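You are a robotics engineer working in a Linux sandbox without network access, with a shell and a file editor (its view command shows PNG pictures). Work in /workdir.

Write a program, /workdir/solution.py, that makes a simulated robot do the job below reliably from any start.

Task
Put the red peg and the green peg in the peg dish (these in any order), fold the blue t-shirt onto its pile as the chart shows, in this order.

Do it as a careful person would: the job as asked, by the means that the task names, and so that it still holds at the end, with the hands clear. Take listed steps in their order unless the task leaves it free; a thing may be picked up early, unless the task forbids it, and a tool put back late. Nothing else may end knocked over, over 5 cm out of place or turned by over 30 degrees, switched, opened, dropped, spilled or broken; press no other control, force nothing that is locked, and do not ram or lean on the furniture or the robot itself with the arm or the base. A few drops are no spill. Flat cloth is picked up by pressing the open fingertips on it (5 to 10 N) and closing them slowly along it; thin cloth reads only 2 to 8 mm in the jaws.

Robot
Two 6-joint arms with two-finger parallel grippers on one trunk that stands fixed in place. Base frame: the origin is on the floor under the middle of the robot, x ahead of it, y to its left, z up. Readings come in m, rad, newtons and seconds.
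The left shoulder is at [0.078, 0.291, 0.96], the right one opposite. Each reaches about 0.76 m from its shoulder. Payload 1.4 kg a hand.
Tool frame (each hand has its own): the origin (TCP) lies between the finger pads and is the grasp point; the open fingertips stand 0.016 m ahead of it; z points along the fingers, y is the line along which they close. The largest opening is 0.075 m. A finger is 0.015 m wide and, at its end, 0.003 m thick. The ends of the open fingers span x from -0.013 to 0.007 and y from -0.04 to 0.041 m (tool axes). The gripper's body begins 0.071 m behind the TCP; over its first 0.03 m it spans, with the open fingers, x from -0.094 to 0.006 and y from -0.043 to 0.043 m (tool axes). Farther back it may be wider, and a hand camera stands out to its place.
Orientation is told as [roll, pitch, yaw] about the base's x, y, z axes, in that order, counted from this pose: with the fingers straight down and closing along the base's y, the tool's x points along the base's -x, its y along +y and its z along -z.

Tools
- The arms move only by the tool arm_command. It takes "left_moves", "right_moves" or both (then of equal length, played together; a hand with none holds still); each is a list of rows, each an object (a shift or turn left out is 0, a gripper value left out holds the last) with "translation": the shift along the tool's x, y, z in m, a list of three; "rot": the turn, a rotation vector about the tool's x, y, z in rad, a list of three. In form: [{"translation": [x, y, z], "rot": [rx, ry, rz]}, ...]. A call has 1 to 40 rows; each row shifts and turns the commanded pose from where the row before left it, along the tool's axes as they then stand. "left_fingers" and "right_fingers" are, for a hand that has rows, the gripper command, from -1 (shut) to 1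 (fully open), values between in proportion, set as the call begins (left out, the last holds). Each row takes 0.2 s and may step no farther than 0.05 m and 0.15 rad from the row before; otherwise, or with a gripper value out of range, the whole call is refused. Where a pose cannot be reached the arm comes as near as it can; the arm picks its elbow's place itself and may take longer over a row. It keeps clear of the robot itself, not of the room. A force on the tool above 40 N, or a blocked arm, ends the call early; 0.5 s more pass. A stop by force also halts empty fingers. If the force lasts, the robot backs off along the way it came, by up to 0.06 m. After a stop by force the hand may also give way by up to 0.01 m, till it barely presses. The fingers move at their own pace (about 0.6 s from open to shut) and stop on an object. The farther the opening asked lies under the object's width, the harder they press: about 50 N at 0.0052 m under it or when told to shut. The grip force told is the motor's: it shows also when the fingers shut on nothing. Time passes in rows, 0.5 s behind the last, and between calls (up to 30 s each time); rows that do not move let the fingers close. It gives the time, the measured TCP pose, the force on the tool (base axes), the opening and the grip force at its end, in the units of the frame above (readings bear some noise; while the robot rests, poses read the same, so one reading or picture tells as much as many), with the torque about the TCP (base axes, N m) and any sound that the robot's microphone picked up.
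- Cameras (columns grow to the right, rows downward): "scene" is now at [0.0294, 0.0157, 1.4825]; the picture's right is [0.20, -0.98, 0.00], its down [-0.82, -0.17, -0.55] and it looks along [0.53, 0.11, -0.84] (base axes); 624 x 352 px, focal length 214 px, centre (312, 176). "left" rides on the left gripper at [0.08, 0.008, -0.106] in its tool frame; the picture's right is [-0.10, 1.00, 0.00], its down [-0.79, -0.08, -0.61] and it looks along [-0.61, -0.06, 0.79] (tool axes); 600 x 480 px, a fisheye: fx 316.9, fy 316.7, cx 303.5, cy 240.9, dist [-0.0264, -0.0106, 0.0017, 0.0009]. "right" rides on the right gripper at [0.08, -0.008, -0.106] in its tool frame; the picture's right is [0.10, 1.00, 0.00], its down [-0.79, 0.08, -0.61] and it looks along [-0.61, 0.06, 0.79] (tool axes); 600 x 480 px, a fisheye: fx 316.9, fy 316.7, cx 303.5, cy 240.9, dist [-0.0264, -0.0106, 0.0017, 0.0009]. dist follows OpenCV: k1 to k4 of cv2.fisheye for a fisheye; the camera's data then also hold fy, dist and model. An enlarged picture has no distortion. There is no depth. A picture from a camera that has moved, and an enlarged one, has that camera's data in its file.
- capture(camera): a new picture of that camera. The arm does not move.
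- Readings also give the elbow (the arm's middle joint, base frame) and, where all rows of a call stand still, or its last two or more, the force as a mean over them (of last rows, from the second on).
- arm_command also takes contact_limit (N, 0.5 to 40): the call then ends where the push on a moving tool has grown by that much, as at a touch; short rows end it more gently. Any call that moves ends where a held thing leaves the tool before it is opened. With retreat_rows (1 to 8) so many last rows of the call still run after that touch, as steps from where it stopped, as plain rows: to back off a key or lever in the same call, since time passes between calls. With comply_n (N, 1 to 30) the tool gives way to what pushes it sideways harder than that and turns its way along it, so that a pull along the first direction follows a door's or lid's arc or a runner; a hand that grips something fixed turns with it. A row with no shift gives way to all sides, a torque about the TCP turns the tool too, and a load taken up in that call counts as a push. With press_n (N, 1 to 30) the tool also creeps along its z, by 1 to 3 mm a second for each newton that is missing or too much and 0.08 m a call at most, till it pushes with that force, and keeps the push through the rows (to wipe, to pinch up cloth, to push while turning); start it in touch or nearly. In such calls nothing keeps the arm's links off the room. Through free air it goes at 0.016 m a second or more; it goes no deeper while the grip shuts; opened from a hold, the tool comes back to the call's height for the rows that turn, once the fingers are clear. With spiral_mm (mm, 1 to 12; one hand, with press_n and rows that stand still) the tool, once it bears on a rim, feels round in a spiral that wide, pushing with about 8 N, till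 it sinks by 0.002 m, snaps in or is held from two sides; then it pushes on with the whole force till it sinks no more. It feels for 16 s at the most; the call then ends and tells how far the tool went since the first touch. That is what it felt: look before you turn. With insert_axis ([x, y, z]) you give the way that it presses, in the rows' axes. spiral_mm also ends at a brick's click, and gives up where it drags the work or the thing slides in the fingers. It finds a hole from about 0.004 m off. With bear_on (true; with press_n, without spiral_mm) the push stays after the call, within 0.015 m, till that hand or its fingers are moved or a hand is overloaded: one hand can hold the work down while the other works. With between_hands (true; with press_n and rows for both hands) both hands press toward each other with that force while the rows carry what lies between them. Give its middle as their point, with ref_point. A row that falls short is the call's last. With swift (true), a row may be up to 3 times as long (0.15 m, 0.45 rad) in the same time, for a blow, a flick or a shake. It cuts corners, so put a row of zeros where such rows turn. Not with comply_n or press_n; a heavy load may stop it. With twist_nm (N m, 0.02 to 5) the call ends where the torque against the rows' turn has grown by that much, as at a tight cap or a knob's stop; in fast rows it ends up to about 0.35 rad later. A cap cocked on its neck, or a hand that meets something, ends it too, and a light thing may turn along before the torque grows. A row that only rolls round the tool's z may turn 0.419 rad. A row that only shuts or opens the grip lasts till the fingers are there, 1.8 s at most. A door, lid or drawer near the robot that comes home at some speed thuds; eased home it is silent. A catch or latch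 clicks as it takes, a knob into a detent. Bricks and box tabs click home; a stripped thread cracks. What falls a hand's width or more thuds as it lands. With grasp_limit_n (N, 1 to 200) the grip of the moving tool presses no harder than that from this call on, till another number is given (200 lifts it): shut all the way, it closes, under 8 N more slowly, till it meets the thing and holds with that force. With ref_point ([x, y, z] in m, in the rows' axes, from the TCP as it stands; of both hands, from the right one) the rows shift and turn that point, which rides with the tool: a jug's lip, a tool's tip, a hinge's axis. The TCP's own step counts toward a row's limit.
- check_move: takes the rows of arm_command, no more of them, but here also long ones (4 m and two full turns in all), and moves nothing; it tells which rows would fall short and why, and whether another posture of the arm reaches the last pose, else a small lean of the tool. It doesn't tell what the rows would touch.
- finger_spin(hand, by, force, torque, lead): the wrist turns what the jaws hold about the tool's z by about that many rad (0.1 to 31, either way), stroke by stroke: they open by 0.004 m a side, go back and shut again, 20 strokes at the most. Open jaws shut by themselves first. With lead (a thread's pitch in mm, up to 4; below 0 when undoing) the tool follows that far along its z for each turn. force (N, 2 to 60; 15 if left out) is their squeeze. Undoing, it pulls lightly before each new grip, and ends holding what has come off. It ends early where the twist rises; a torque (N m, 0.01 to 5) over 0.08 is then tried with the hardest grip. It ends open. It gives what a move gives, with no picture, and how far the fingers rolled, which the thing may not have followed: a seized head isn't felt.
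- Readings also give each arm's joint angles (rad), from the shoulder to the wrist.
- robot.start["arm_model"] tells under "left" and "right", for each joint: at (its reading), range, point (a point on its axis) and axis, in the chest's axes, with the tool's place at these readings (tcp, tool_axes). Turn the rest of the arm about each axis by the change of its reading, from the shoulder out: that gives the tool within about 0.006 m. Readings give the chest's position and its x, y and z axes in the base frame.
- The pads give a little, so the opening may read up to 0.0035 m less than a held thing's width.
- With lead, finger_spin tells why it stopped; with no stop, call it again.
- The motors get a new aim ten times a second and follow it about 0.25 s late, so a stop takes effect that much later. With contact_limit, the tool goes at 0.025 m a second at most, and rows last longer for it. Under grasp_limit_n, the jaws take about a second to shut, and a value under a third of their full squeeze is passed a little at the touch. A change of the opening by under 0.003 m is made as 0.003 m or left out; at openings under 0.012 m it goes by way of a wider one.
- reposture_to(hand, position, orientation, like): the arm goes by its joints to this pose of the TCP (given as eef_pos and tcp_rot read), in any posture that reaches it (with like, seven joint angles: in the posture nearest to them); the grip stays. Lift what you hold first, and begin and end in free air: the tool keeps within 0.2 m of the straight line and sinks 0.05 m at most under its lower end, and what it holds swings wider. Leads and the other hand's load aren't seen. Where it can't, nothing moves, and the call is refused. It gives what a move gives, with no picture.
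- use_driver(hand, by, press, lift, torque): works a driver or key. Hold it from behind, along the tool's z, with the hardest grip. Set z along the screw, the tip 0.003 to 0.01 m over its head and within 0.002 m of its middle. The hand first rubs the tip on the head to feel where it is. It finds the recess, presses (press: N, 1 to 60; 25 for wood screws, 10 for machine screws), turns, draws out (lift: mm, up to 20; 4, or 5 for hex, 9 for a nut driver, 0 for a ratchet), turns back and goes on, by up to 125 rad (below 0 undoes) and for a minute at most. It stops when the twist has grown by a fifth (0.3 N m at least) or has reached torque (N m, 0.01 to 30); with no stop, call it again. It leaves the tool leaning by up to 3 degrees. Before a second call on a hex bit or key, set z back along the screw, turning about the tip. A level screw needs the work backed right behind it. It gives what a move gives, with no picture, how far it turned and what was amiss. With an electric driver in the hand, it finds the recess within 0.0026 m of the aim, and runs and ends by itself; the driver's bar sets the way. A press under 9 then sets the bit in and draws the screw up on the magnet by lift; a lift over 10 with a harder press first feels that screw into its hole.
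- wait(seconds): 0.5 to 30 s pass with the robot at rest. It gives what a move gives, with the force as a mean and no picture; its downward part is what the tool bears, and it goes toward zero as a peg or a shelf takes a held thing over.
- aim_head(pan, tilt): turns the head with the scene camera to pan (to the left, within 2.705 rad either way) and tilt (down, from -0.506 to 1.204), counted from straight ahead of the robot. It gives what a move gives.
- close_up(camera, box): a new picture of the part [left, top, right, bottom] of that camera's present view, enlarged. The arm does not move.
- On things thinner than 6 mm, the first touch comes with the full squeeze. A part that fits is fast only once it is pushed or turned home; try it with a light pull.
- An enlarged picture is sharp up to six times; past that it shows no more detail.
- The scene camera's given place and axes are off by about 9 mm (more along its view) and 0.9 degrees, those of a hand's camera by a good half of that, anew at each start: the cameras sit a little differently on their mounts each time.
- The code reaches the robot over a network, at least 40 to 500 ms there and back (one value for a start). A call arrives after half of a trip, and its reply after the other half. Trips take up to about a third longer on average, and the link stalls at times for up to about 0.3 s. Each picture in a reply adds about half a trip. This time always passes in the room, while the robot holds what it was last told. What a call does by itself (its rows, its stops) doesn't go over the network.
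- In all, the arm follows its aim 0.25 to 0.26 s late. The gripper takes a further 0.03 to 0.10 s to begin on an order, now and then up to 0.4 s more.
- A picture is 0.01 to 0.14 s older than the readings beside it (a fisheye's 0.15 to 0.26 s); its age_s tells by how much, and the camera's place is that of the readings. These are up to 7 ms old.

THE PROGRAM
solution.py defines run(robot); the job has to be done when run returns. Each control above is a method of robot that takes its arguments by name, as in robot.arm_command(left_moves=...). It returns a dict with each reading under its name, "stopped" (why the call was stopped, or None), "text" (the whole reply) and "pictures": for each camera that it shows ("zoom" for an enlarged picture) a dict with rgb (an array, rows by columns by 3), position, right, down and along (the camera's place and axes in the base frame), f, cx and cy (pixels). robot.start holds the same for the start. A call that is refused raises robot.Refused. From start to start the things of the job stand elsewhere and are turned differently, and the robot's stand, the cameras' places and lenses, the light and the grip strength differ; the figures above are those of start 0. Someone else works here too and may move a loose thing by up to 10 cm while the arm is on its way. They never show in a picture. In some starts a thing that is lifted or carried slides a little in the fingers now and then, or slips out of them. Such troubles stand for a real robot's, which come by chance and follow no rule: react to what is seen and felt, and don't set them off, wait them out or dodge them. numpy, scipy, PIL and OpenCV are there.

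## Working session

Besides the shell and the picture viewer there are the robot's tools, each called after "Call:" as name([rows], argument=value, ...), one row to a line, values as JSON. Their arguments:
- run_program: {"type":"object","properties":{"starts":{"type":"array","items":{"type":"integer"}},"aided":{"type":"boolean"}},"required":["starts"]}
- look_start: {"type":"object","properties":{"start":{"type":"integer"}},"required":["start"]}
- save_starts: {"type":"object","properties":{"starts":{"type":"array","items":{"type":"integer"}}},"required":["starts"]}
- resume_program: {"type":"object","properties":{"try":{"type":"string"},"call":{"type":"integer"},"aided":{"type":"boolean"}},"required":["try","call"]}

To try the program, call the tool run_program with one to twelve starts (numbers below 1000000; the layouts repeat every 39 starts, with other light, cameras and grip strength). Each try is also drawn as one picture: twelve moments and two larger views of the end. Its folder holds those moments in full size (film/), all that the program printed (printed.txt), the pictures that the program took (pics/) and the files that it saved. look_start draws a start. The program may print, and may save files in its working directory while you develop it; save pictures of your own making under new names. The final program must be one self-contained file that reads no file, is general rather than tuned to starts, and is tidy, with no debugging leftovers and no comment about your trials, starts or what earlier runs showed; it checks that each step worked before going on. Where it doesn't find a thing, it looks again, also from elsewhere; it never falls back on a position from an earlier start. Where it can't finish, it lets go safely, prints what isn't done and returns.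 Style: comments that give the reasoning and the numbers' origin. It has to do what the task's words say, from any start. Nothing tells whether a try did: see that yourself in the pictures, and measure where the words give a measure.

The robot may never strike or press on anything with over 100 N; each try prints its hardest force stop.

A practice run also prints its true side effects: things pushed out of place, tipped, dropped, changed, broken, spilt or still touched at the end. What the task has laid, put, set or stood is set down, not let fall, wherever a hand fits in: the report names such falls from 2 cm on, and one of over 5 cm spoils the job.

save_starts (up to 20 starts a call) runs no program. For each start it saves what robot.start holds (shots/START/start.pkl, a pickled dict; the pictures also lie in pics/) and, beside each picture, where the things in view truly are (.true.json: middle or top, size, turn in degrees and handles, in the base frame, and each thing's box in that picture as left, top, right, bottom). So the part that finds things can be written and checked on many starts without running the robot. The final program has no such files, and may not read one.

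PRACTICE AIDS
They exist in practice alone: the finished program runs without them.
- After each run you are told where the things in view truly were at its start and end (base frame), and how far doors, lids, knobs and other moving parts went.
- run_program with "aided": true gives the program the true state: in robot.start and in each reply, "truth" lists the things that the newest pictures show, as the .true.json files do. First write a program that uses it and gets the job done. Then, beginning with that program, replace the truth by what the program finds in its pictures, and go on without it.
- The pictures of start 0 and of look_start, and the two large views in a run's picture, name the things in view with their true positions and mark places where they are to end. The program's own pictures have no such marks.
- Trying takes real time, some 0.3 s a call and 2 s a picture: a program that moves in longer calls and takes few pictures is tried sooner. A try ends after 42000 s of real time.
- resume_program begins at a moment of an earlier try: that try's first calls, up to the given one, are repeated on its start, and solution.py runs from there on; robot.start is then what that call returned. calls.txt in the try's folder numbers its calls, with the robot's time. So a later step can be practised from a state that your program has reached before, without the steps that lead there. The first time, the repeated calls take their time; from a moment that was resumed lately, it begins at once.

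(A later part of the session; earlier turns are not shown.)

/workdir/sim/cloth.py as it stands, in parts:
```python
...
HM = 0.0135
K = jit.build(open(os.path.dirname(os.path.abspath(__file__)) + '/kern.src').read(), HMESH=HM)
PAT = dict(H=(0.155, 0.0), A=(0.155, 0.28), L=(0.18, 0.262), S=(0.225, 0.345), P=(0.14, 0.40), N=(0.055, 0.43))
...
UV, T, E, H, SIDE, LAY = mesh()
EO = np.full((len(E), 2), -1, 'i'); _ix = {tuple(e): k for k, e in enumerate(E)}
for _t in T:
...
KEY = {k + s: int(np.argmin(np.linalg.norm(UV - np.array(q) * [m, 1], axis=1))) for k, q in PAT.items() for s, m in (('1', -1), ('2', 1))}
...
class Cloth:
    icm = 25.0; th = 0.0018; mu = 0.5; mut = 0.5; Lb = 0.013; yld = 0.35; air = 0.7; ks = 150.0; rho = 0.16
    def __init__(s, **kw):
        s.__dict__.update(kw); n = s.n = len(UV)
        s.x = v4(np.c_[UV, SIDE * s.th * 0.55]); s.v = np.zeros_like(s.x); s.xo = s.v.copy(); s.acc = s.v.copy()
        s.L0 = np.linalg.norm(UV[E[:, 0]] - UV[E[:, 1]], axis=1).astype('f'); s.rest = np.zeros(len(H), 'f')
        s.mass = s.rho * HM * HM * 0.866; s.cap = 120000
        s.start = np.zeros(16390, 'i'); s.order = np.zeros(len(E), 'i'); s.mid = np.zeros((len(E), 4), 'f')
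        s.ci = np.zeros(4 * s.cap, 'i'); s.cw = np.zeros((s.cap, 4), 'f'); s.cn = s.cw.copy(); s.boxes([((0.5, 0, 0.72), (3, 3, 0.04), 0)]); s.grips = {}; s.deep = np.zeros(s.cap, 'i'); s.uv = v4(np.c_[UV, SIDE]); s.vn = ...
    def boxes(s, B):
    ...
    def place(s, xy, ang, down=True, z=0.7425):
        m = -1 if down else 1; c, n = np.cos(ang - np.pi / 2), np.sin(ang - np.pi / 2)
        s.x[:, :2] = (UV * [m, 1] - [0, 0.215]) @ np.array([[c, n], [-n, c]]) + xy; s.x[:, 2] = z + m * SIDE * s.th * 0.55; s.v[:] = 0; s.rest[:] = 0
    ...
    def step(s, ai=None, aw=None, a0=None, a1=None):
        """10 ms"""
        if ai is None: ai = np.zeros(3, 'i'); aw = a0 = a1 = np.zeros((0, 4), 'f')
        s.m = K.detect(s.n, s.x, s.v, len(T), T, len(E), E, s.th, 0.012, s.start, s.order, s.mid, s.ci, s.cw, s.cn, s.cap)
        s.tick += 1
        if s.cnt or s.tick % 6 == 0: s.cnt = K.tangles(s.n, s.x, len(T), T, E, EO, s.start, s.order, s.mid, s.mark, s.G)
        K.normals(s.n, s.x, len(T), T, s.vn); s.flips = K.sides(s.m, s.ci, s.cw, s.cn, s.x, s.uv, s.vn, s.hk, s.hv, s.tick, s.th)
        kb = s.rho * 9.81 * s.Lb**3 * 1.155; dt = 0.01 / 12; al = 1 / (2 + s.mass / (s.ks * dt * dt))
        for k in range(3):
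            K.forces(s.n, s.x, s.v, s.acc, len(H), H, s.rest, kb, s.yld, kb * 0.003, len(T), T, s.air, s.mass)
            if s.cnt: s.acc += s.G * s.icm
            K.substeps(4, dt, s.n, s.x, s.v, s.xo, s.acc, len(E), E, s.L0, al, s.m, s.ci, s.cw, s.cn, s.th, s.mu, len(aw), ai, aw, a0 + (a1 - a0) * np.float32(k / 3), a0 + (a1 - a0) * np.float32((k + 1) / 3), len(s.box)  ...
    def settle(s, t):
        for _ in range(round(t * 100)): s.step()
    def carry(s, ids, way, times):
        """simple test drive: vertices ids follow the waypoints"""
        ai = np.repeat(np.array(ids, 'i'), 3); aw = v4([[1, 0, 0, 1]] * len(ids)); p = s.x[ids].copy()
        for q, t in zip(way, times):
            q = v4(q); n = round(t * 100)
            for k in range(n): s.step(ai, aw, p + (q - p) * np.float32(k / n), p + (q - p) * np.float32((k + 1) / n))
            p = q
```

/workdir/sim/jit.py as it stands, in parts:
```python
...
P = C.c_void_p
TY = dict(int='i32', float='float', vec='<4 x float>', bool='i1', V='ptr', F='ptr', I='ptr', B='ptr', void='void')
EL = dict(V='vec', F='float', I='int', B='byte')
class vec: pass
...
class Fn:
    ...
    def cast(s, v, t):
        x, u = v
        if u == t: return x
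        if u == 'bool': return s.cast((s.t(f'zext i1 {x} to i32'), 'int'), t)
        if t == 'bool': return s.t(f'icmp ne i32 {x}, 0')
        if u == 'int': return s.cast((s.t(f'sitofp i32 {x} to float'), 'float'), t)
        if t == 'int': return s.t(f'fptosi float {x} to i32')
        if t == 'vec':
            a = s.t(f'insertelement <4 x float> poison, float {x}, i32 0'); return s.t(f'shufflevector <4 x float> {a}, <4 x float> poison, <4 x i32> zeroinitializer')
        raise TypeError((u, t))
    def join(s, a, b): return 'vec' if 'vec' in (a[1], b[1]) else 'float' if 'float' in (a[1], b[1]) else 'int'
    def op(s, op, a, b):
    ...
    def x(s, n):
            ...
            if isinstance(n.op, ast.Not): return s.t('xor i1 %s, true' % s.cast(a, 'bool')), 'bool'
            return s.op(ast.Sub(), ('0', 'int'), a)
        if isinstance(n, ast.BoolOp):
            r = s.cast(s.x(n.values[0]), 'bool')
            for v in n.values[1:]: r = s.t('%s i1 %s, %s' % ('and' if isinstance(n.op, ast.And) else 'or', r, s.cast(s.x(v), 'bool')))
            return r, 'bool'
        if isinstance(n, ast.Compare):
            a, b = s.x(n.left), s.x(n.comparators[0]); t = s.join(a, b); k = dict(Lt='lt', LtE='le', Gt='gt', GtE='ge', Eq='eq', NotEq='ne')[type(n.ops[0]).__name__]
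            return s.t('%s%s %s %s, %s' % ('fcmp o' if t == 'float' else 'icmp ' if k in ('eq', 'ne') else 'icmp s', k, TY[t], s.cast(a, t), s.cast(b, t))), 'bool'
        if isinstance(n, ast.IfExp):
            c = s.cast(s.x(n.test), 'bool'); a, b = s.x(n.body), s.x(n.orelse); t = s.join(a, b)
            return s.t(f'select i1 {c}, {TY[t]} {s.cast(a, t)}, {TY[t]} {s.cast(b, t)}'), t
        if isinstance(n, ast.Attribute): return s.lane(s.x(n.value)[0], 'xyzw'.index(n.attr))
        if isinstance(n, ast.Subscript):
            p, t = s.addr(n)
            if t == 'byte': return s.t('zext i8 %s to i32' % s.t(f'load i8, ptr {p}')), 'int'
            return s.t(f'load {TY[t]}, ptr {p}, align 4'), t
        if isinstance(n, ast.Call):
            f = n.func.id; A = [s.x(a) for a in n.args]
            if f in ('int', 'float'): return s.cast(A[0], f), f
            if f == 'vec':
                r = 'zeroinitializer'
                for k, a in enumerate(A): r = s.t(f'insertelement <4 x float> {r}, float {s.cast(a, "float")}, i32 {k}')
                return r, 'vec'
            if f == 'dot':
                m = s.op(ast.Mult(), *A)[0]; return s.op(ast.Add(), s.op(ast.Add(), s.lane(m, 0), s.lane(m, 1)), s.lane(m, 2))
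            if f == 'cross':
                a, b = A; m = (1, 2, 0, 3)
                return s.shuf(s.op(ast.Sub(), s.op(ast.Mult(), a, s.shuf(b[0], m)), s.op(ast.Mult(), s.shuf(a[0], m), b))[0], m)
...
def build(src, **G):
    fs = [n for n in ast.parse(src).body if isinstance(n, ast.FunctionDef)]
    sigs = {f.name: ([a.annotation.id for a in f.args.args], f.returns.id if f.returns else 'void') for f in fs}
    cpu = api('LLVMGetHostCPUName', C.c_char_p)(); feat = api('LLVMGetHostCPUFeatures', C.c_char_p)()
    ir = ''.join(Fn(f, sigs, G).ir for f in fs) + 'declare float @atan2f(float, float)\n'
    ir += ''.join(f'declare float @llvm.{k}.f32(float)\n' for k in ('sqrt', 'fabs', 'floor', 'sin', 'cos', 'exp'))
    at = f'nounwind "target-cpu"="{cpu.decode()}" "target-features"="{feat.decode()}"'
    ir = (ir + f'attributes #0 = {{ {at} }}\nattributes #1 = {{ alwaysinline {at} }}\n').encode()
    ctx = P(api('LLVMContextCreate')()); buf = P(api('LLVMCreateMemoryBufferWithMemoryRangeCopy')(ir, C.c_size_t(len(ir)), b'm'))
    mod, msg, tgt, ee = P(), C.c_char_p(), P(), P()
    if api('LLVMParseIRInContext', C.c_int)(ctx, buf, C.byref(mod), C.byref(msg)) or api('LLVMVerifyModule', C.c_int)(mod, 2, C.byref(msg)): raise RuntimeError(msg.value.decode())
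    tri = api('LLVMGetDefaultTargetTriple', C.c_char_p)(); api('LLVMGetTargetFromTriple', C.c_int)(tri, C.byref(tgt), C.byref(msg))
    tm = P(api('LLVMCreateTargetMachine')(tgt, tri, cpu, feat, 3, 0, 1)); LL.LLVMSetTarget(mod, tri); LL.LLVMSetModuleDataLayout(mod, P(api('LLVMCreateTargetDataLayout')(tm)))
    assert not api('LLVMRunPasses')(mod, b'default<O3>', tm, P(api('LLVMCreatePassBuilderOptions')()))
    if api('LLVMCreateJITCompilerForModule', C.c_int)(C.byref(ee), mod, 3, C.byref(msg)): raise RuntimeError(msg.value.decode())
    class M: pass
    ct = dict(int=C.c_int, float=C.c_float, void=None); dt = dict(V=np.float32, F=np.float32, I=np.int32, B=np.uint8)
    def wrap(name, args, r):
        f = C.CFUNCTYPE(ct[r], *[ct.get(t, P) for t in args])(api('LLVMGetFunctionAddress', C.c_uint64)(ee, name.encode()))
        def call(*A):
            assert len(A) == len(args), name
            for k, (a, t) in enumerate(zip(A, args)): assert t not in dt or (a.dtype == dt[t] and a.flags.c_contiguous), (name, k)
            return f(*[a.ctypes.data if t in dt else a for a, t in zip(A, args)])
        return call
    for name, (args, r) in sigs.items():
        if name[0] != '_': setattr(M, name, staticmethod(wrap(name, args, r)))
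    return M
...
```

View /workdir/view/a.png

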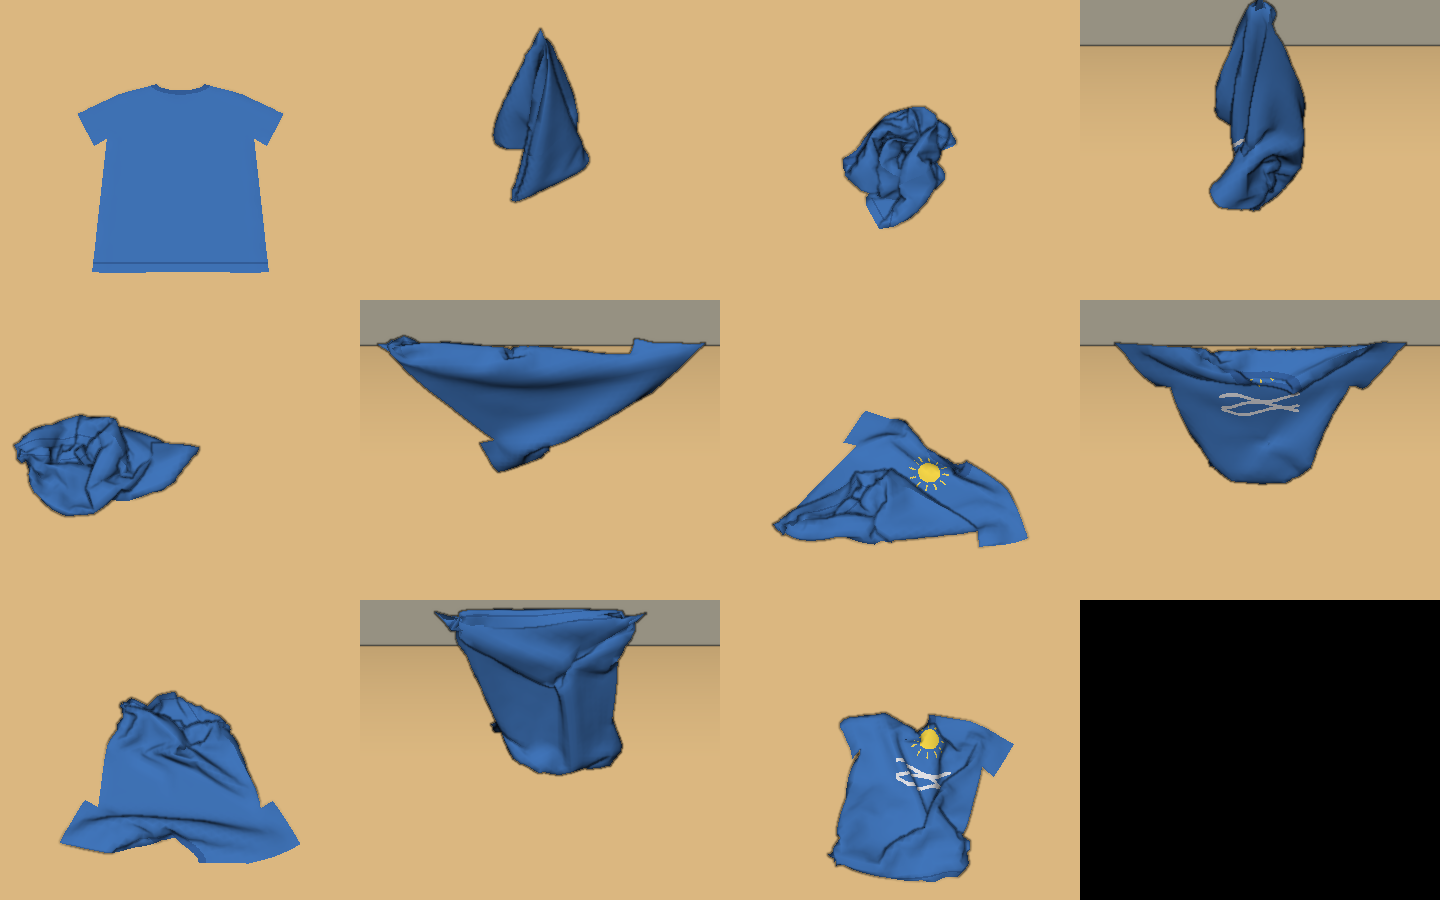

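```bash
cd /workdir/sim; cat > t2.py <<'EOF'
import time, sys; sys.path.insert(0,'/workdir/tools')
from draw import *; from sheet import sheet
for kw in (dict(icm=0.),dict(icm=10.),dict(icm=-10.)):
  c=Cloth(**kw); c.place((0.45,0),0.0); c.settle(0.3)
  i=int(np.argmin(np.linalg.norm(UV-[0.03,0.2],axis=1)+(SIDE!=-1)))
  st=c.step; L=[]
  def step(*a):
    was=c.cnt; st(*a)
    if c.cnt and not was and len(L)<900: print('  first',c.tick,c.cnt,[(*(UV[j]*1000).round().astype(int).tolist(),int(SIDE[j])) for j in np.flatnonzero(c.mark)][:7],abs(c.v).max())
    L.append(c.cnt)
  c.step=step
  c.carry([i],[[.45,0,1.1],[.45,0,1.1]],[1.5,.5]); c.carry([i],[[.45,0,.79]],[1.0]); c.settle(0.7); print(kw,L[::15])
EOF
python3 t2.py | cut -c1-220 | head -60
```

```text
  first 276 19 [(67, 426, 0), (-91, 417, 0), (-79, 421, 0), (-67, 426, 0), (53, 417, 1), (48, 405, 1), (-48, 405, 1)] 0.7461034
{'icm': 0.0} [0, 0, 0, 0, 0, 0, 0, 0, 0, 0, 0, 0, 0, 0, 0, 0, 0, 16, 16, 29, 37, 49, 49, 49, 49]
  first 276 19 [(67, 426, 0), (-91, 417, 0), (-79, 421, 0), (-67, 426, 0), (53, 417, 1), (48, 405, 1), (-48, 405, 1)] 0.7461168
{'icm': 10.0} [0, 0, 0, 0, 0, 0, 0, 0, 0, 0, 0, 0, 0, 0, 0, 0, 0, 16, 16, 16, 20, 16, 16, 16, 16]
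  first 276 19 [(67, 426, 0), (-91, 417, 0), (-79, 421, 0), (-67, 426, 0), (53, 417, 1), (48, 405, 1), (-48, 405, 1)] 0.7460956
{'icm': -10.0} [0, 0, 0, 0, 0, 0, 0, 0, 0, 0, 0, 0, 0, 0, 0, 0, 0, 16, 16, 32, 46, 46, 46, 46, 46]
```

```bash
cd /workdir/sim; python3 - <<'EOF'
s=open('kern.src').read()
s=s.replace("lo = min(min(xa, xb), xc) - 0.005; hi = max(max(xa, xb), xc) + 0.005","sp = 0.5 * _len(vt); pad = th + 0.002 + 2 * sp * dt\n        lo = min(min(xa, xb), xc) - pad; hi = max(max(xa, xb), xc) + pad")
s=s.replace("mar = th + 0.0008 + _len(v[p] - vt) * dt","mar = th + 0.0008 + (_len(v[p] - vt) + sp) * dt")
s=s.replace("_len(v[a] + v[b] - v[c] - v[g]) * 0.5 * dt","(_len(v[a] + v[b] - v[c] - v[g]) + _len(v[a])) * 0.5 * dt")
s=s.replace("R = HMESH * 1.05","R = HMESH * 1.2").replace("0.02 * den","0.0").replace("0.98 * den","den").replace("den < 0.01 * A","den < 0.002 * A")
s+='''
def fastest(n: int, v: V) -> float:
    m = 0.0
    for i in range(n): m = max(m, dot(v[i], v[i]))
    return sqrt(m)
'''
open('kern.src','w').write(s)
s=open('cloth.py').read()
a=s.index("        s.m = K.detect"); b=s.index("            K.substeps(")
s=s[:a]+'''        kb = s.rho * 9.81 * s.Lb**3 * 1.155; dt = 0.01 / 12; al = 1 / (2 + s.mass / (s.ks * dt * dt))
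        for k in range(3):
            s.due -= 1
            if s.due <= 0:
                s.vmax = K.fastest(s.n, s.v); s.due = int(np.clip(0.9 / (s.vmax + 0.05), 1, 4)); s.tick += 1
                s.m = K.detect(s.n, s.x, s.v, len(T), T, len(E), E, s.th, s.due * 0.004, s.start, s.order, s.mid, s.ci, s.cw, s.cn, s.cap)
                if s.tick % (2 if s.cnt else 12) == 0: s.cnt = K.tangles(s.n, s.x, len(T), T, E, EO, s.start, s.order, s.mid, s.mark, s.G)
                K.normals(s.n, s.x, len(T), T, s.vn); s.flips = K.sides(s.m, s.ci, s.cw, s.cn, s.x, s.uv, s.vn, s.hk, s.hv, s.tick, s.th)
                if s.cnt and s.loose: s.m = K.drop(s.m, s.ci, s.cw, s.cn, s.mark)
            K.forces(s.n, s.x, s.v, s.acc, len(H), H, s.rest, kb, s.yld, kb * 0.003, len(T), T, s.air, s.mass)
            if s.cnt: s.acc += s.G * s.icm
'''+s[b:]
s=s.replace("icm = 25.0;","icm = 15.0; due = 0; loose = False;")
open('cloth.py','w').write(s)
EOF
python3 t2.py | cut -c1-220 | head -60; python3 t1.py
```

```text
  first 638 14 [(-91, 417, 0), (-79, 421, 0), (-67, 426, 0), (-48, 405, 1), (-53, 417, 1), (-87, 400, 1), (-74, 400, 1)] 0.94119906
{'icm': 0.0} [0, 0, 0, 0, 0, 0, 0, 0, 0, 0, 0, 0, 0, 0, 0, 0, 14, 12, 12, 12, 12, 12, 12, 12, 12]
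  first 638 14 [(-91, 417, 0), (-79, 421, 0), (-67, 426, 0), (-48, 405, 1), (-53, 417, 1), (-87, 400, 1), (-74, 400, 1)] 0.94120353
{'icm': 10.0} [0, 0, 0, 0, 0, 0, 0, 0, 0, 0, 0, 0, 0, 0, 0, 0, 14, 12, 12, 12, 12, 12, 12, 12, 12]
  first 638 14 [(-91, 417, 0), (-79, 421, 0), (-67, 426, 0), (-48, 405, 1), (-53, 417, 1), (-87, 400, 1), (-74, 400, 1)] 0.9412348
{'icm': -10.0} [0, 0, 0, 0, 0, 0, 0, 0, 0, 0, 0, 0, 0, 0, 0, 0, 14, 12, 12, 12, 12, 12, 12, 12, 12]
1737 3383 5122 4953
0.27347373962402344 9075 0.08092646
tangles 0
tangles 8
6.6931328773498535 1539 0.15870738 0.9022121
tangles 33
tangles 44
tangles 47
tangles 47
60.24233794212341
```

View /workdir/view/a.png

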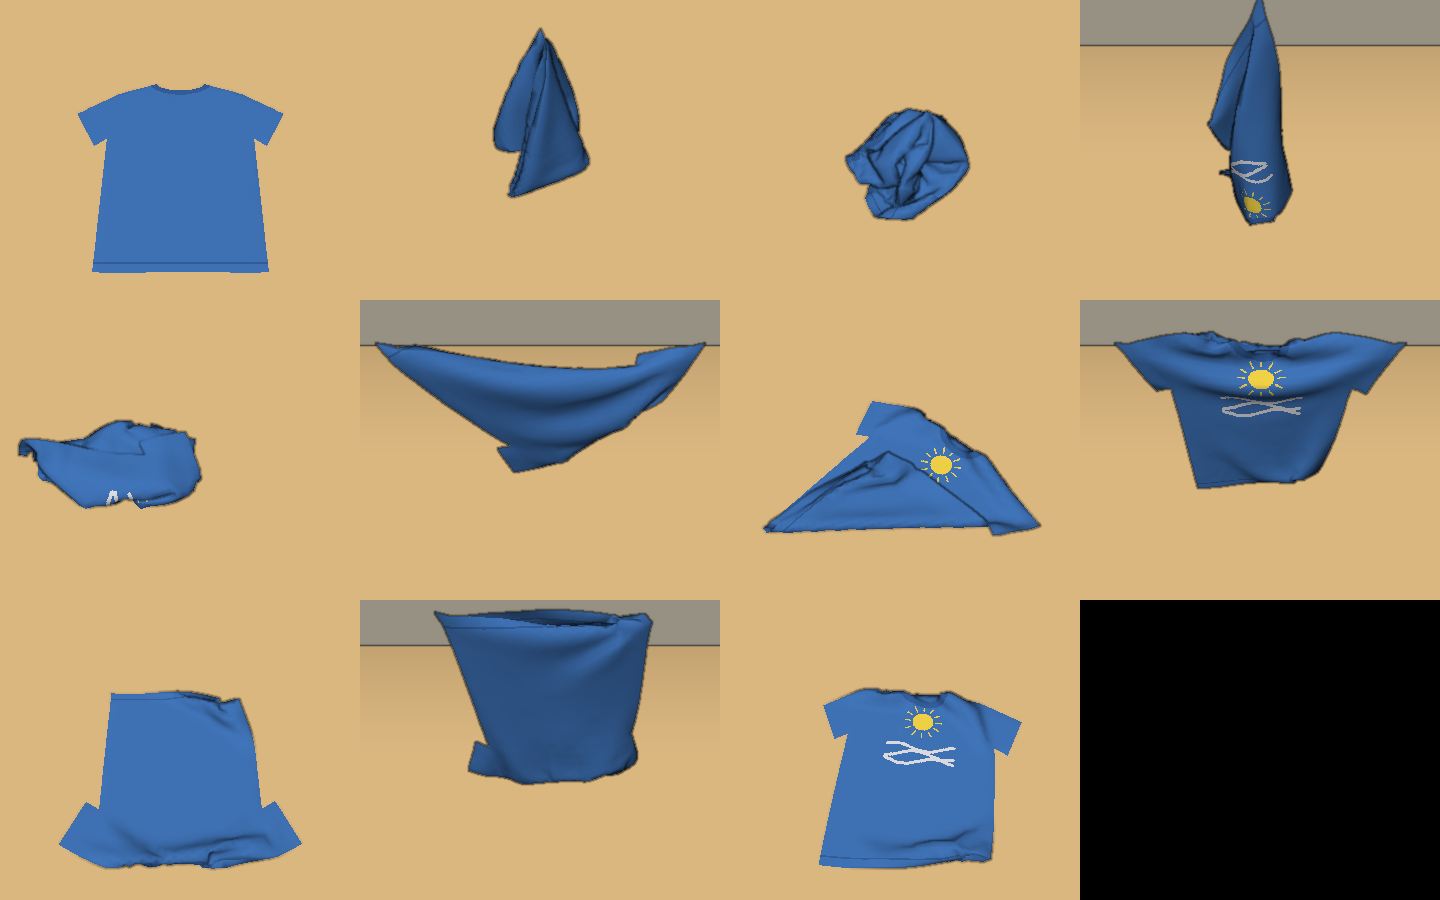

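```bash
cd /workdir/sim; cat > t3.py <<'EOF'
import time, sys, collections; sys.path.insert(0,'/workdir/tools')
from draw import *
tm=collections.Counter(); cn=collections.Counter()
for n in ('detect','tangles','normals','sides','forces','substeps'):
    def w(n=n,f=getattr(K,n)):
        def g(*a):
            t=time.time(); r=f(*a); tm[n]+=time.time()-t; cn[n]+=1; return r
        return g
    setattr(K,n,staticmethod(w()))
c=Cloth(); c.place((0.45,0),0.0); t=time.time()
c.carry([KEY['H1']],[[.45,0,1.3],[.45,0,1.3],[.45,.3,.78]],[2.5,.5,2.]); print(time.time()-t,c.m,c.cnt,c.flips); print({k:(round(v,2),cn[k]) for k,v in tm.items()})
EOF
python3 t3.py
```

```text
8.423219442367554 3333 0 0
{'detect': (7.28, 1193), 'normals': (0.03, 1193), 'sides': (0.09, 1193), 'forces': (0.28, 1500), 'substeps': (0.31, 1500), 'tangles': (0.39, 99)}
```

```bash
cd /workdir/sim; python3 - <<'EOF'
s=open('jit.py').read()
s=s.replace("TY = dict(int='i32',","TY = dict(wide='<16 x float>', int='i32',")
s=s.replace("        if t == 'vec':\n            a =","        if t == 'wide':\n            a = s.t(f'insertelement <16 x float> poison, float {x}, i32 0'); return s.t(f'shufflevector <16 x float> {a}, <16 x float> poison, <16 x i32> zeroinitializer')\n        if t == 'vec':\n            a =")
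s=s.replace("return 'vec' if 'vec' in","return 'wide' if 'wide' in (a[1], b[1]) else 'vec' if 'vec' in")
s=s.replace("            return s.t('%s%s %s %s, %s' % ('fcmp o'","            if t == 'wide': return s.t('zext i16 %s to i32' % s.t('bitcast <16 x i1> %s to i16' % s.t(f'fcmp o{k} {TY[t]} {s.cast(a, t)}, {s.cast(b, t)}'))), 'int'\n            return s.t('%s%s %s %s, %s' % ('fcmp o'")
s=s.replace("            if f == 'vec':","            if f == 'wl': return s.t('load <16 x float>, ptr %s, align 4' % s.t(f'getelementptr float, ptr {A[0][0]}, i32 {A[1][0]}')), 'wide'\n            if f == 'ctz': return s.t(f'call i32 @llvm.cttz.i32(i32 {A[0][0]}, i1 true)'), 'int'\n            if f == 'vec':")
s=s.replace("'declare float @atan2f(float, float)\\n'","'declare float @atan2f(float, float)\\ndeclare i32 @llvm.cttz.i32(i32, i1)\\n'")
open('jit.py','w').write(s)
s=open('kern.src').read()
a=s.index("def _cell"); b=s.index("def forces")
new='''def _near(bb: F, o: int, lo: vec, hi: vec) -> int:
    return (wl(bb, o) < hi.x) & (wl(bb, o + 16) < hi.y) & (wl(bb, o + 32) < hi.z) & (wl(bb, o + 48) > lo.x) & (wl(bb, o + 64) > lo.y) & (wl(bb, o + 80) > lo.z)
def _put(bb: F, g: int, lo: vec, hi: vec):
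    o = (g >> 4) * 96 + (g & 15)
    bb[o] = lo.x; bb[o+16] = lo.y; bb[o+32] = lo.z; bb[o+48] = hi.x; bb[o+64] = hi.y; bb[o+80] = hi.z
def detect(x: V, v: V, nt: int, T: I, nv: int, VC: I, ne: int, EC: I, th: float, dt: float, P: F, Q: F, pb: F, qb: F, ci: I, cw: V, cn: V, cap: int) -> int:
    m = 0; m0 = th + 0.0007
    for g in range(nv):
        lo = vec(9, 9, 9); hi = -lo
        for l in range(16):
            i = VC[16*g+l]; o = g * 64 + l; p = x[i]
            P[o] = p.x; P[o+16] = p.y; P[o+32] = p.z; P[o+48] = i
            lo = min(lo, p); hi = max(hi, p)
        _put(pb, g, lo, hi)
    for g in range(ne):
        lo = vec(9, 9, 9); hi = -lo
        for l in range(16):
            a = EC[32*g+2*l]; b = EC[32*g+2*l+1]; o = g * 128 + l; p = x[a]; d = x[b] - p
            Q[o] = p.x; Q[o+16] = p.y; Q[o+32] = p.z; Q[o+48] = d.x; Q[o+64] = d.y; Q[o+80] = d.z; Q[o+96] = a; Q[o+112] = b
            lo = min(lo, min(p, p + d)); hi = max(hi, max(p, p + d))
        _put(qb, g, lo, hi)
    for t in range(nt):
        a = T[3*t]; b = T[3*t+1]; c = T[3*t+2]
        xa = x[a]; xb = x[b]; xc = x[c]
        N = cross(xb - xa, xc - xa); N = N / (_len(N) + 1e-12)
        e1 = cross(xb - xa, N); e1 = e1 / (_len(e1) + 1e-12); e2 = cross(xc - xb, N); e2 = e2 / (_len(e2) + 1e-12); e3 = cross(xa - xc, N); e3 = e3 / (_len(e3) + 1e-12)
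        vt = (v[a] + v[b] + v[c]) * 0.3333; sp = 0.5 * _len(vt); pad = m0 + 0.001 + 2.5 * sp * dt
        lo = min(min(xa, xb), xc) - pad; hi = max(max(xa, xb), xc) + pad
        for G in range((nv + 15) >> 4):
            gm = _near(pb, G * 96, lo, hi)
            while gm != 0:
                g = G * 16 + ctz(gm); gm = gm & (gm - 1); o = g * 64
                X = wl(P, o) - xa.x; Y = wl(P, o+16) - xa.y; Z = wl(P, o+32) - xa.z; J = wl(P, o+48); D = X * N.x + Y * N.y + Z * N.z
                k = (D * D < pad * pad) & (X * e1.x + Y * e1.y + Z * e1.z < pad) & (X * e3.x + Y * e3.y + Z * e3.z < pad) & (X * e2.x + Y * e2.y + Z * e2.z < pad + dot(xb - xa, e2)) & (J != a) & (J != b) & (J != c)
                while k != 0:
                    p = VC[16 * g + ctz(k)]; k = k & (k - 1); xp = x[p]
                    w = _bary(xp, xa, xb, xc)
                    d = xp - xa * w.x - xb * w.y - xc * w.z; L = _len(d)
                    if L > m0 + (_len(v[p] - vt) + sp) * dt or m >= cap or L < 1e-7: continue
                    ci[4*m] = p; ci[4*m+1] = a; ci[4*m+2] = b; ci[4*m+3] = c
                    cw[m] = vec(1, -w.x, -w.y, -w.z); cn[m] = d / L; m += 1
    for e in range(ne * 16):
        a = EC[2*e]; b = EC[2*e+1]; xa = x[a]; d1 = x[b] - xa; A = dot(d1, d1); sp = 0.5 * _len(v[a]); pad = m0 + 0.001 + 2.5 * sp * dt
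        lo = min(xa, x[b]) - pad; hi = max(xa, x[b]) + pad
        for G in range(e >> 8, (ne + 15) >> 4):
            gm = _near(qb, G * 96, lo, hi)
            while gm != 0:
                g = G * 16 + ctz(gm); gm = gm & (gm - 1); o = g * 128
                if g < e >> 4: continue
                X = xa.x - wl(Q, o); Y = xa.y - wl(Q, o+16); Z = xa.z - wl(Q, o+32); DX = wl(Q, o+48); DY = wl(Q, o+64); DZ = wl(Q, o+80); J = wl(Q, o+96); J2 = wl(Q, o+112)
                WB = DX * d1.x + DY * d1.y + DZ * d1.z; WC = DX * DX + DY * DY + DZ * DZ; WD = X * d1.x + Y * d1.y + Z * d1.z; WE = X * DX + Y * DY + Z * DZ; WN = WC * A - WB * WB
                WS = WB * WE - WC * WD; WT = WE * A - WB * WD
                k = (WS > 0.0) & (WS < WN) & (WT > 0.0) & (WT < WN) & (WN > WC * (0.002 * A)) & (J != a) & (J != b) & (J2 != a) & (J2 != b) & ((X * X + Y * Y + Z * Z - pad * pad) * WN + WS * WD - WT * WE < 0.0)
                while k != 0:
                    f = 16 * g + ctz(k); k = k & (k - 1)
                    if f <= e: continue
                    c = EC[2*f]; h = EC[2*f+1]; d2 = x[h] - x[c]; r = xa - x[c]
                    Bb = dot(d1, d2); Cc = dot(d2, d2); Dd = dot(d1, r); Ee = dot(d2, r); den = 1 / (A * Cc - Bb * Bb)
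                    s = _clamp((Bb * Ee - Cc * Dd) * den, 0.0001, 1.0); tt = (A * Ee - Bb * Dd) * den
                    d = r + d1 * s - d2 * tt; L = _len(d)
                    if L > m0 + (_len(v[a] + v[b] - v[c] - v[h]) * 0.5 + sp) * dt or m >= cap or L < 1e-7: continue
                    ci[4*m] = a; ci[4*m+1] = b; ci[4*m+2] = c; ci[4*m+3] = h
                    cw[m] = vec(1 - s, s, tt - 1, -tt); cn[m] = d / L; m += 1
    return m
'''
s=s[:a]+new+s[b:]
a=s.index("def tangles"); b=s.index("                d0 = dot(x[p]")
s=s[:a]+'''def tangles(n: int, x: V, nt: int, T: I, ne: int, E: I, EO: I, Q: F, qb: F, mark: I, G: V) -> int:
    cnt = 0
    for i in range(n):
        mark[i] = 0; G[i] = vec(0)
    for t in range(nt):
        a = T[3*t]; b = T[3*t+1]; c = T[3*t+2]; xa = x[a]; ab = x[b] - xa; ac = x[c] - xa
        N = cross(ab, ac); A = _len(N) + 1e-12; N = N / A; lo = min(min(xa, x[b]), x[c]); hi = max(max(xa, x[b]), x[c])
        for GG in range((ne + 15) >> 4):
          gm = _near(qb, GG * 96, lo, hi)
          while gm != 0:
            gi = GG * 16 + ctz(gm); gm = gm & (gm - 1); u = gi * 128
            D = (wl(Q, u) - xa.x) * N.x + (wl(Q, u+16) - xa.y) * N.y + (wl(Q, u+32) - xa.z) * N.z
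            k = D * (D + wl(Q, u+48) * N.x + wl(Q, u+64) * N.y + wl(Q, u+80) * N.z) < 0.0
            while k != 0:
                e = gi * 16 + ctz(k); k = k & (k - 1); p = E[2*e]; r = E[2*e+1]
'''+s[b:]
open('kern.src','w').write(s)
s=open('cloth.py').read()
a=s.index("EO = np.full"); b=s.index("KEY = {")
s=s[:a]+'''def clusters(P):
    def split(ix):
        if len(ix) <= 16: return [np.r_[ix, np.repeat(ix[:1], 16 - len(ix))]]
        o = ix[np.argsort(P[ix, np.argmax(np.ptp(P[ix], axis=0))], kind='stable')]; h = (len(ix) + 15) // 16 // 2 * 16
        return split(o[:h]) + split(o[h:])
    return np.concatenate(split(np.arange(len(P)))).astype('i')
_P = np.c_[UV, (SIDE > 0) * 0.1]; VC = clusters(_P); _c = clusters(np.c_[UV[E].mean(1), (SIDE[E].max(1) > 0) * 0.1]); EC = E[_c].copy()
EO = np.full((len(E), 2), -1, 'i'); _ix = {tuple(e): k for k, e in enumerate(E)}
for _t in T:
    for _j in range(3): _k = _ix[tuple(sorted((_t[_j], _t[(_j + 1) % 3])))]; EO[_k, int(EO[_k, 0] >= 0)] = _t[(_j + 2) % 3]
EO = EO[_c].copy()
'''+s[b:]
s=s.replace("s.start = np.zeros(16390, 'i'); s.order = np.zeros(len(E), 'i'); s.mid = np.zeros((len(E), 4), 'f')","s.P = np.zeros(len(VC) * 4, 'f'); s.Q = np.zeros(len(EC) * 8, 'f'); s.pb = np.full(96 * 16, 99, 'f'); s.qb = np.full(96 * 64, 99, 'f')")
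s=s.replace("K.detect(s.n, s.x, s.v, len(T), T, len(E), E, s.th, s.due * 0.004, s.start, s.order, s.mid,","K.detect(s.x, s.v, len(T), T, len(VC) // 16, VC, len(EC) // 16, EC, s.th, s.due * 0.004, s.P, s.Q, s.pb, s.qb,")
s=s.replace("K.tangles(s.n, s.x, len(T), T, E, EO, s.start, s.order, s.mid,","K.tangles(s.n, s.x, len(T), T, len(EC) // 16, EC, EO, s.Q, s.qb,")
open('cloth.py','w').write(s)
EOF
python3 t3.py; python3 t1.py
```

```text
Traceback (most recent call last):
  File "/workdir/sim/jit.py", line 114, in body
    try: s.stmt(n)
         ~~~~~~^^^
  File "/workdir/sim/jit.py", line 121, in stmt
    else: s.assign(t, s.x(n.value))
          ~~~~~~~~^^^^^^^^^^^^^^^^^
  File "/workdir/sim/jit.py", line 107, in assign
    if isinstance(t, ast.Name): return s.store(t.id, v)
                                       ~~~~~~~^^^^^^^^^
  File "/workdir/sim/jit.py", line 28, in store
    if s.v[name] != v[1] and (s.v[name], v[1]) != ('float', 'int'): raise TypeError(f'{name}: {s.v[name]} vs {v[1]}')
                                                                    ^^^^^^^^^^^^^^^^^^^^^^^^^^^^^^^^^^^^^^^^^^^^^^^^^
TypeError: p: vec vs int

During handling of the above exception, another exception occurred:

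Traceback (most recent call last):
  File "/workdir/sim/t3.py", line 2, in <module>
    from draw import *
  File "/workdir/sim/draw.py", line 3, in <module>
    from cloth import *
  File "/workdir/sim/cloth.py", line 5, in <module>
    K = jit.build(open(os.path.dirname(os.path.abspath(__file__)) + '/kern.src').read(), HMESH=HM)
  File "/workdir/sim/jit.py", line 148, in build
    ir = ''.join(Fn(f, sigs, G).ir for f in fs) + 'declare float @atan2f(float, float)\ndeclare i32 @llvm.cttz.i32(i32, i1)\n'
         ~~~~~~~^^^^^^^^^^^^^^^^^^^^^^^^^^^^^^^
  File "/workdir/sim/jit.py", line 148, in <genexpr>
    ir = ''.join(Fn(f, sigs, G).ir for f in fs) + 'declare float @atan2f(float, float)\ndeclare i32 @llvm.cttz.i32(i32, i1)\n'
                 ~~^^^^^^^^^^^^
  File "/workdir/sim/jit.py", line 21, in __init__
    s.body(node.body); s.e('ret void' if s.ret == 'void' else 'unreachable')
    ~~~~~~^^^^^^^^^^^
  File "/workdir/sim/jit.py", line 114, in body
    try: s.stmt(n)
         ~~~~~~^^^
  File "/workdir/sim/jit.py", line 135, in stmt
    s.e(f'br i1 {c}, label %{b}, label %{d}'); s.e(b + ':'); s.loops.append((i, d)); s.body(n.body); s.loops.pop()
                                                                                     ~~~~~~^^^^^^^^
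  File "/workdir/sim/jit.py", line 114, in body
    try: s.stmt(n)
         ~~~~~~^^^
  File "/workdir/sim/jit.py", line 135, in stmt
    s.e(f'br i1 {c}, label %{b}, label %{d}'); s.e(b + ':'); s.loops.append((i, d)); s.body(n.body); s.loops.pop()
                                                                                     ~~~~~~^^^^^^^^
  File "/workdir/sim/jit.py", line 114, in body
    try: s.stmt(n)
         ~~~~~~^^^
  File "/workdir/sim/jit.py", line 135, in stmt
    s.e(f'br i1 {c}, label %{b}, label %{d}'); s.e(b + ':'); s.loops.append((i, d)); s.body(n.body); s.loops.pop()
                                                                                     ~~~~~~^^^^^^^^
  File "/workdir/sim/jit.py", line 114, in body
    try: s.stmt(n)
         ~~~~~~^^^
  File "/workdir/sim/jit.py", line 135, in stmt
    s.e(f'br i1 {c}, label %{b}, label %{d}'); s.e(b + ':'); s.loops.append((i, d)); s.body(n.body); s.loops.pop()
                                                                                     ~~~~~~^^^^^^^^
  File "/workdir/sim/jit.py", line 115, in body
    except (TypeError, KeyError) as e: raise RuntimeError(f'{e!r} in {ast.unparse(n)[:100]}')
                                       ^^^^^^^^^^^^^^^^^^^^^^^^^^^^^^^^^^^^^^^^^^^^^^^^^^^^^^
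RuntimeError: TypeError('p: vec vs int') in p = VC[16 * g + ctz(k)]
Traceback (most recent call last):
  File "/workdir/sim/jit.py", line 114, in body
    try: s.stmt(n)
         ~~~~~~^^^
  File "/workdir/sim/jit.py", line 121, in stmt
    else: s.assign(t, s.x(n.value))
          ~~~~~~~~^^^^^^^^^^^^^^^^^
  File "/workdir/sim/jit.py", line 107, in assign
    if isinstance(t, ast.Name): return s.store(t.id, v)
                                       ~~~~~~~^^^^^^^^^
  File "/workdir/sim/jit.py", line 28, in store
    if s.v[name] != v[1] and (s.v[name], v[1]) != ('float', 'int'): raise TypeError(f'{name}: {s.v[name]} vs {v[1]}')
                                                                    ^^^^^^^^^^^^^^^^^^^^^^^^^^^^^^^^^^^^^^^^^^^^^^^^^
TypeError: p: vec vs int

During handling of the above exception, another exception occurred:

Traceback (most recent call last):
  File "/workdir/sim/t1.py", line 2, in <module>
    from draw import *; from sheet import sheet
    ^^^^^^^^^^^^^^^^^^
  File "/workdir/sim/draw.py", line 3, in <module>
    from cloth import *
  File "/workdir/sim/cloth.py", line 5, in <module>
    K = jit.build(open(os.path.dirname(os.path.abspath(__file__)) + '/kern.src').read(), HMESH=HM)
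  File "/workdir/sim/jit.py", line 148, in build
    ir = ''.join(Fn(f, sigs, G).ir for f in fs) + 'declare float @atan2f(float, float)\ndeclare i32 @llvm.cttz.i32(i32, i1)\n'
         ~~~~~~~^^^^^^^^^^^^^^^^^^^^^^^^^^^^^^^
  File "/workdir/sim/jit.py", line 148, in <genexpr>
    ir = ''.join(Fn(f, sigs, G).ir for f in fs) + 'declare float @atan2f(float, float)\ndeclare i32 @llvm.cttz.i32(i32, i1)\n'
                 ~~^^^^^^^^^^^^
  File "/workdir/sim/jit.py", line 21, in __init__
    s.body(node.body); s.e('ret void' if s.ret == 'void' else 'unreachable')
    ~~~~~~^^^^^^^^^^^
  File "/workdir/sim/jit.py", line 114, in body
    try: s.stmt(n)
         ~~~~~~^^^
  File "/workdir/sim/jit.py", line 135, in stmt
    s.e(f'br i1 {c}, label %{b}, label %{d}'); s.e(b + ':'); s.loops.append((i, d)); s.body(n.body); s.loops.pop()
                                                                                     ~~~~~~^^^^^^^^
  File "/workdir/sim/jit.py", line 114, in body
    try: s.stmt(n)
         ~~~~~~^^^
  File "/workdir/sim/jit.py", line 135, in stmt
    s.e(f'br i1 {c}, label %{b}, label %{d}'); s.e(b + ':'); s.loops.append((i, d)); s.body(n.body); s.loops.pop()
                                                                                     ~~~~~~^^^^^^^^
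  File "/workdir/sim/jit.py", line 114, in body
    try: s.stmt(n)
         ~~~~~~^^^
  File "/workdir/sim/jit.py", line 135, in stmt
    s.e(f'br i1 {c}, label %{b}, label %{d}'); s.e(b + ':'); s.loops.append((i, d)); s.body(n.body); s.loops.pop()
                                                                                     ~~~~~~^^^^^^^^
  File "/workdir/sim/jit.py", line 114, in body
    try: s.stmt(n)
         ~~~~~~^^^
  File "/workdir/sim/jit.py", line 135, in stmt
    s.e(f'br i1 {c}, label %{b}, label %{d}'); s.e(b + ':'); s.loops.append((i, d)); s.body(n.body); s.loops.pop()
                                                                                     ~~~~~~^^^^^^^^
  File "/workdir/sim/jit.py", line 115, in body
    except (TypeError, KeyError) as e: raise RuntimeError(f'{e!r} in {ast.unparse(n)[:100]}')
                                       ^^^^^^^^^^^^^^^^^^^^^^^^^^^^^^^^^^^^^^^^^^^^^^^^^^^^^^
RuntimeError: TypeError('p: vec vs int') in p = VC[16 * g + ctz(k)]
```

View /workdir/view/a.png

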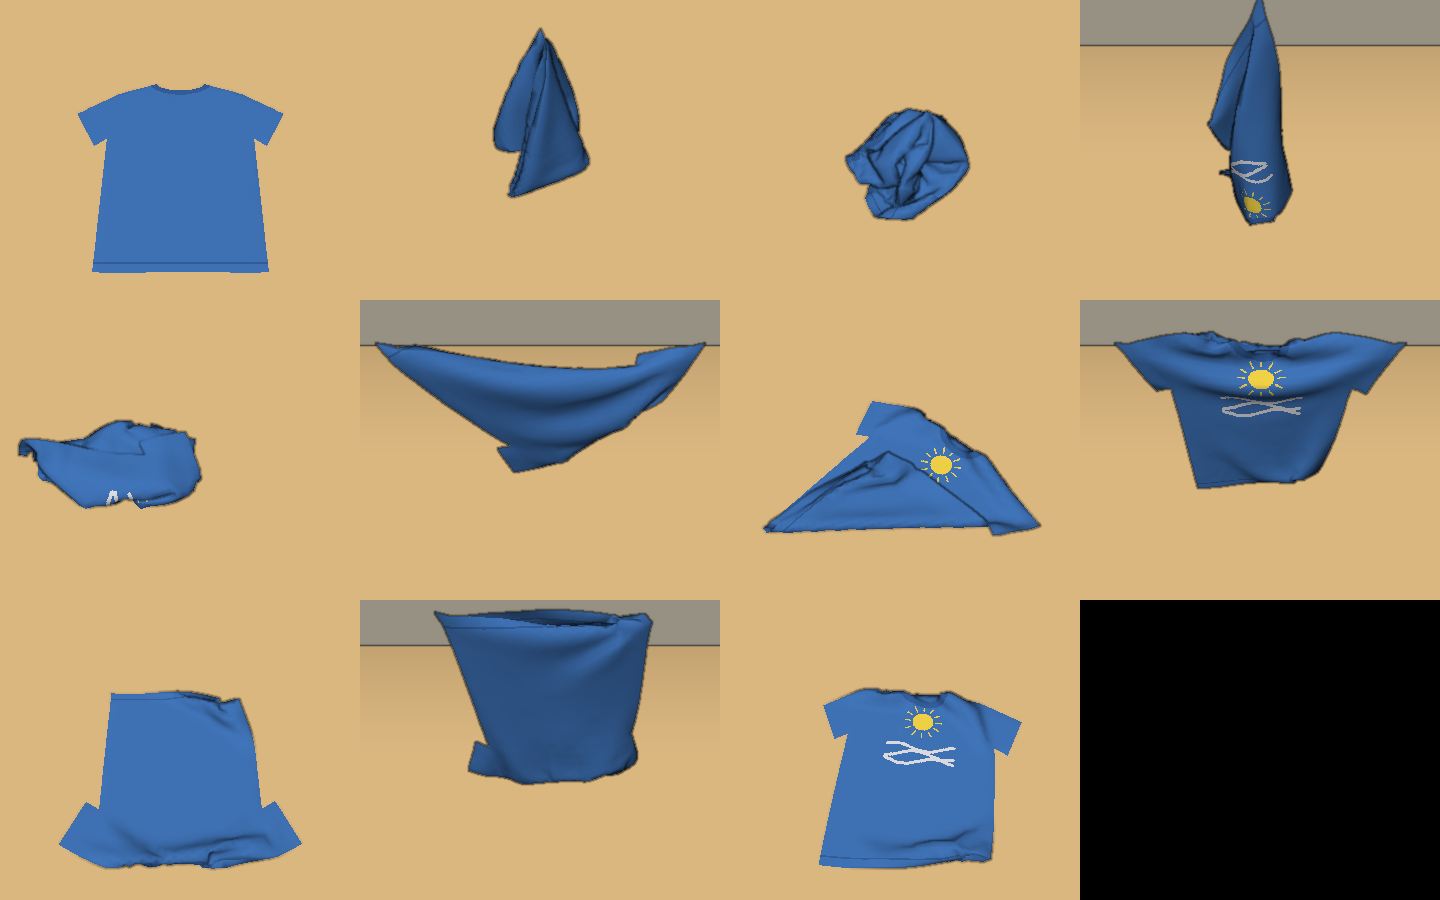

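```bash
cd /workdir/sim; python3 - <<'EOF'
s=open('kern.src').read()
s=s.replace("p = VC[16 * g + ctz(k)]; k = k & (k - 1); xp = x[p]","i = VC[16 * g + ctz(k)]; k = k & (k - 1); xp = x[i]").replace("(_len(v[p] - vt) + sp)","(_len(v[i] - vt) + sp)").replace("ci[4*m] = p;","ci[4*m] = i;")
s=s.replace("            du = ua - ub; o = hv[h]\n","            du = ua - ub; o = hv[h]\n").replace("                if dot(na, N) < 0:\n                    N = -N; flips += 1\n","                if dot(na, N) < 0:\n                    N = -N; flips += 1\n                N = vec(N.x, N.y, N.z, 1e-20)\n")
s=s.replace("        if bad: continue","        if bad and cn[k].w == 0: continue")
open('kern.src','w').write(s)
s=open('jit.py').read().replace("[:100]}')","[:100]}') from None"); open('jit.py','w').write(s)
EOF
python3 t3.py 2>&1 | tail -3; cat > t2.py <<'EOF'
import time, sys; sys.path.insert(0,'/workdir/tools')
from draw import *; from sheet import sheet
kw=eval(sys.argv[1]); t=time.time()
for seed in range(4):
  r=np.random.default_rng(seed); c=Cloth(**kw); c.place((0.45,0),0.0); c.settle(0.1); q=r.uniform([-.1,.1],[.1,.35]); L=[]
  i=[int(np.argmin(np.linalg.norm(UV-q,axis=1)+(SIDE!=s))) for s in (-1,1)]; o=c.x[i,:3]-c.x[i[0],:3]
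  c.carry(i,[o+[.45,0,1.1],o+[.45,0,1.1]],[1.5,.3]); c.carry(i,[o+[.45,0,.79]],[1.2]); c.settle(0.5); L+=[c.cnt,round(float(c.x[:,2].max()),3)]
  k=[KEY['H1']]; c.carry(k,[[.45,0,1.3],[.45,0,1.3]],[2.5,.3]); L+=[c.cnt]; c.carry(k,[[.45,.3,.78]],[2.5]); L+=[c.cnt]
  k=[KEY['H1'],KEY['S2']]; c.carry(k,[[[.45,.2,1.0],[.45,-.2,1.0]],[[.5,.26,1.2],[.5,-.26,1.2]],[[.5,.26,1.2],[.5,-.26,1.2]]],[1.5,1,.5]); print(kw,L,c.cnt,round(time.time()-t))
EOF
(python3 t2.py "dict(icm=15.)"; python3 t2.py "dict(icm=60.)") > /tmp/o1 2>&1 & (python3 t2.py "dict(icm=15.,loose=1)"; python3 t2.py "dict(icm=60.,loose=1)") > /tmp/o2 2>&1; wait; tail -n 8 /tmp/o1 /tmp/o2
```

```text
3.2282514572143555 2849 0 0
{'detect': (2.06, 1235), 'normals': (0.03, 1235), 'sides': (0.08, 1235), 'forces': (0.31, 1500), 'substeps': (0.5, 1500), 'tangles': (0.21, 102)}
==> /tmp/o1 <==
{'icm': 15.0} [4, 0.864, 4, 4] 68 10
{'icm': 15.0} [0, 0.838, 0, 0] 0 18
{'icm': 15.0} [0, 0.866, 2, 2] 2 27
{'icm': 15.0} [0, 0.834, 12, 15] 24 37
{'icm': 60.0} [0, 0.869, 0, 0] 41 8
{'icm': 60.0} [0, 0.838, 0, 0] 0 16
{'icm': 60.0} [0, 0.866, 2, 2] 10 25
{'icm': 60.0} [0, 0.834, 39, 39] 70 36

==> /tmp/o2 <==
{'icm': 15.0, 'loose': 1} [4, 0.864, 4, 4] 68 10
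{'icm': 15.0, 'loose': 1} [0, 0.838, 0, 0] 0 18
{'icm': 15.0, 'loose': 1} [0, 0.866, 2, 2] 2 27
{'icm': 15.0, 'loose': 1} [0, 0.834, 12, 15] 24 37
{'icm': 60.0, 'loose': 1} [0, 0.869, 0, 0] 41 8
{'icm': 60.0, 'loose': 1} [0, 0.838, 0, 0] 0 16
{'icm': 60.0, 'loose': 1} [0, 0.866, 2, 2] 10 25
{'icm': 60.0, 'loose': 1} [0, 0.834, 39, 39] 70 35
```

```bash
cd /workdir/sim; python3 - <<'EOF'
s=open('kern.src').read()
s=s.replace("                N = vec(N.x, N.y, N.z, 1e-20)\n","                keep[k] = 1\n").replace("tick: int, th: float) -> int:","tick: int, th: float, keep: I) -> int:").replace("        ee = w.y > 0\n","        ee = w.y > 0; keep[k] = 0\n")
s=s.replace("cn[k].w == 0","keep[k] == 0").replace("cn: V, mark: I) -> int:","cn: V, mark: I, keep: I) -> int:")
open('kern.src','w').write(s)
s=open('cloth.py').read().replace("s.tick, s.th)","s.tick, s.th, s.deep)").replace("s.cn, s.mark)","s.cn, s.mark, s.deep)").replace("Lb = 0.013","Lb = 0.011"); open('cloth.py','w').write(s)
EOF
(python3 t2.py "dict(icm=15.)"; python3 t2.py "dict(icm=200.,loose=1)") > /tmp/o1 2>&1 & (python3 t2.py "dict(icm=15.,loose=1)"; python3 t2.py "dict(icm=60.,loose=1)") > /tmp/o2 2>&1; wait; tail -n 8 /tmp/o1 /tmp/o2
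```

```text
==> /tmp/o1 <==
{'icm': 15.0} [0, 0.868, 0, 0] 4 8
{'icm': 15.0} [2, 0.857, 2, 2] 2 18
{'icm': 15.0} [0, 0.874, 0, 0] 0 24
{'icm': 15.0} [0, 0.872, 0, 0] 0 31
{'icm': 200.0, 'loose': 1} [0, 0.868, 0, 0] 2 8
{'icm': 200.0, 'loose': 1} [0, 0.859, 0, 0] 0 16
{'icm': 200.0, 'loose': 1} [0, 0.874, 0, 0] 0 23
{'icm': 200.0, 'loose': 1} [0, 0.872, 48, 38] 18 32

==> /tmp/o2 <==
{'icm': 15.0, 'loose': 1} [0, 0.868, 0, 0] 13 8
{'icm': 15.0, 'loose': 1} [8, 0.857, 2, 17] 0 18
{'icm': 15.0, 'loose': 1} [0, 0.874, 0, 0] 0 25
{'icm': 15.0, 'loose': 1} [0, 0.872, 153, 1128] 682 36
{'icm': 60.0, 'loose': 1} [0, 0.868, 0, 0] 2 8
{'icm': 60.0, 'loose': 1} [0, 0.858, 0, 0] 28 16
{'icm': 60.0, 'loose': 1} [0, 0.874, 0, 0] 0 23
{'icm': 60.0, 'loose': 1} [0, 0.872, 97, 220] 80 32
```

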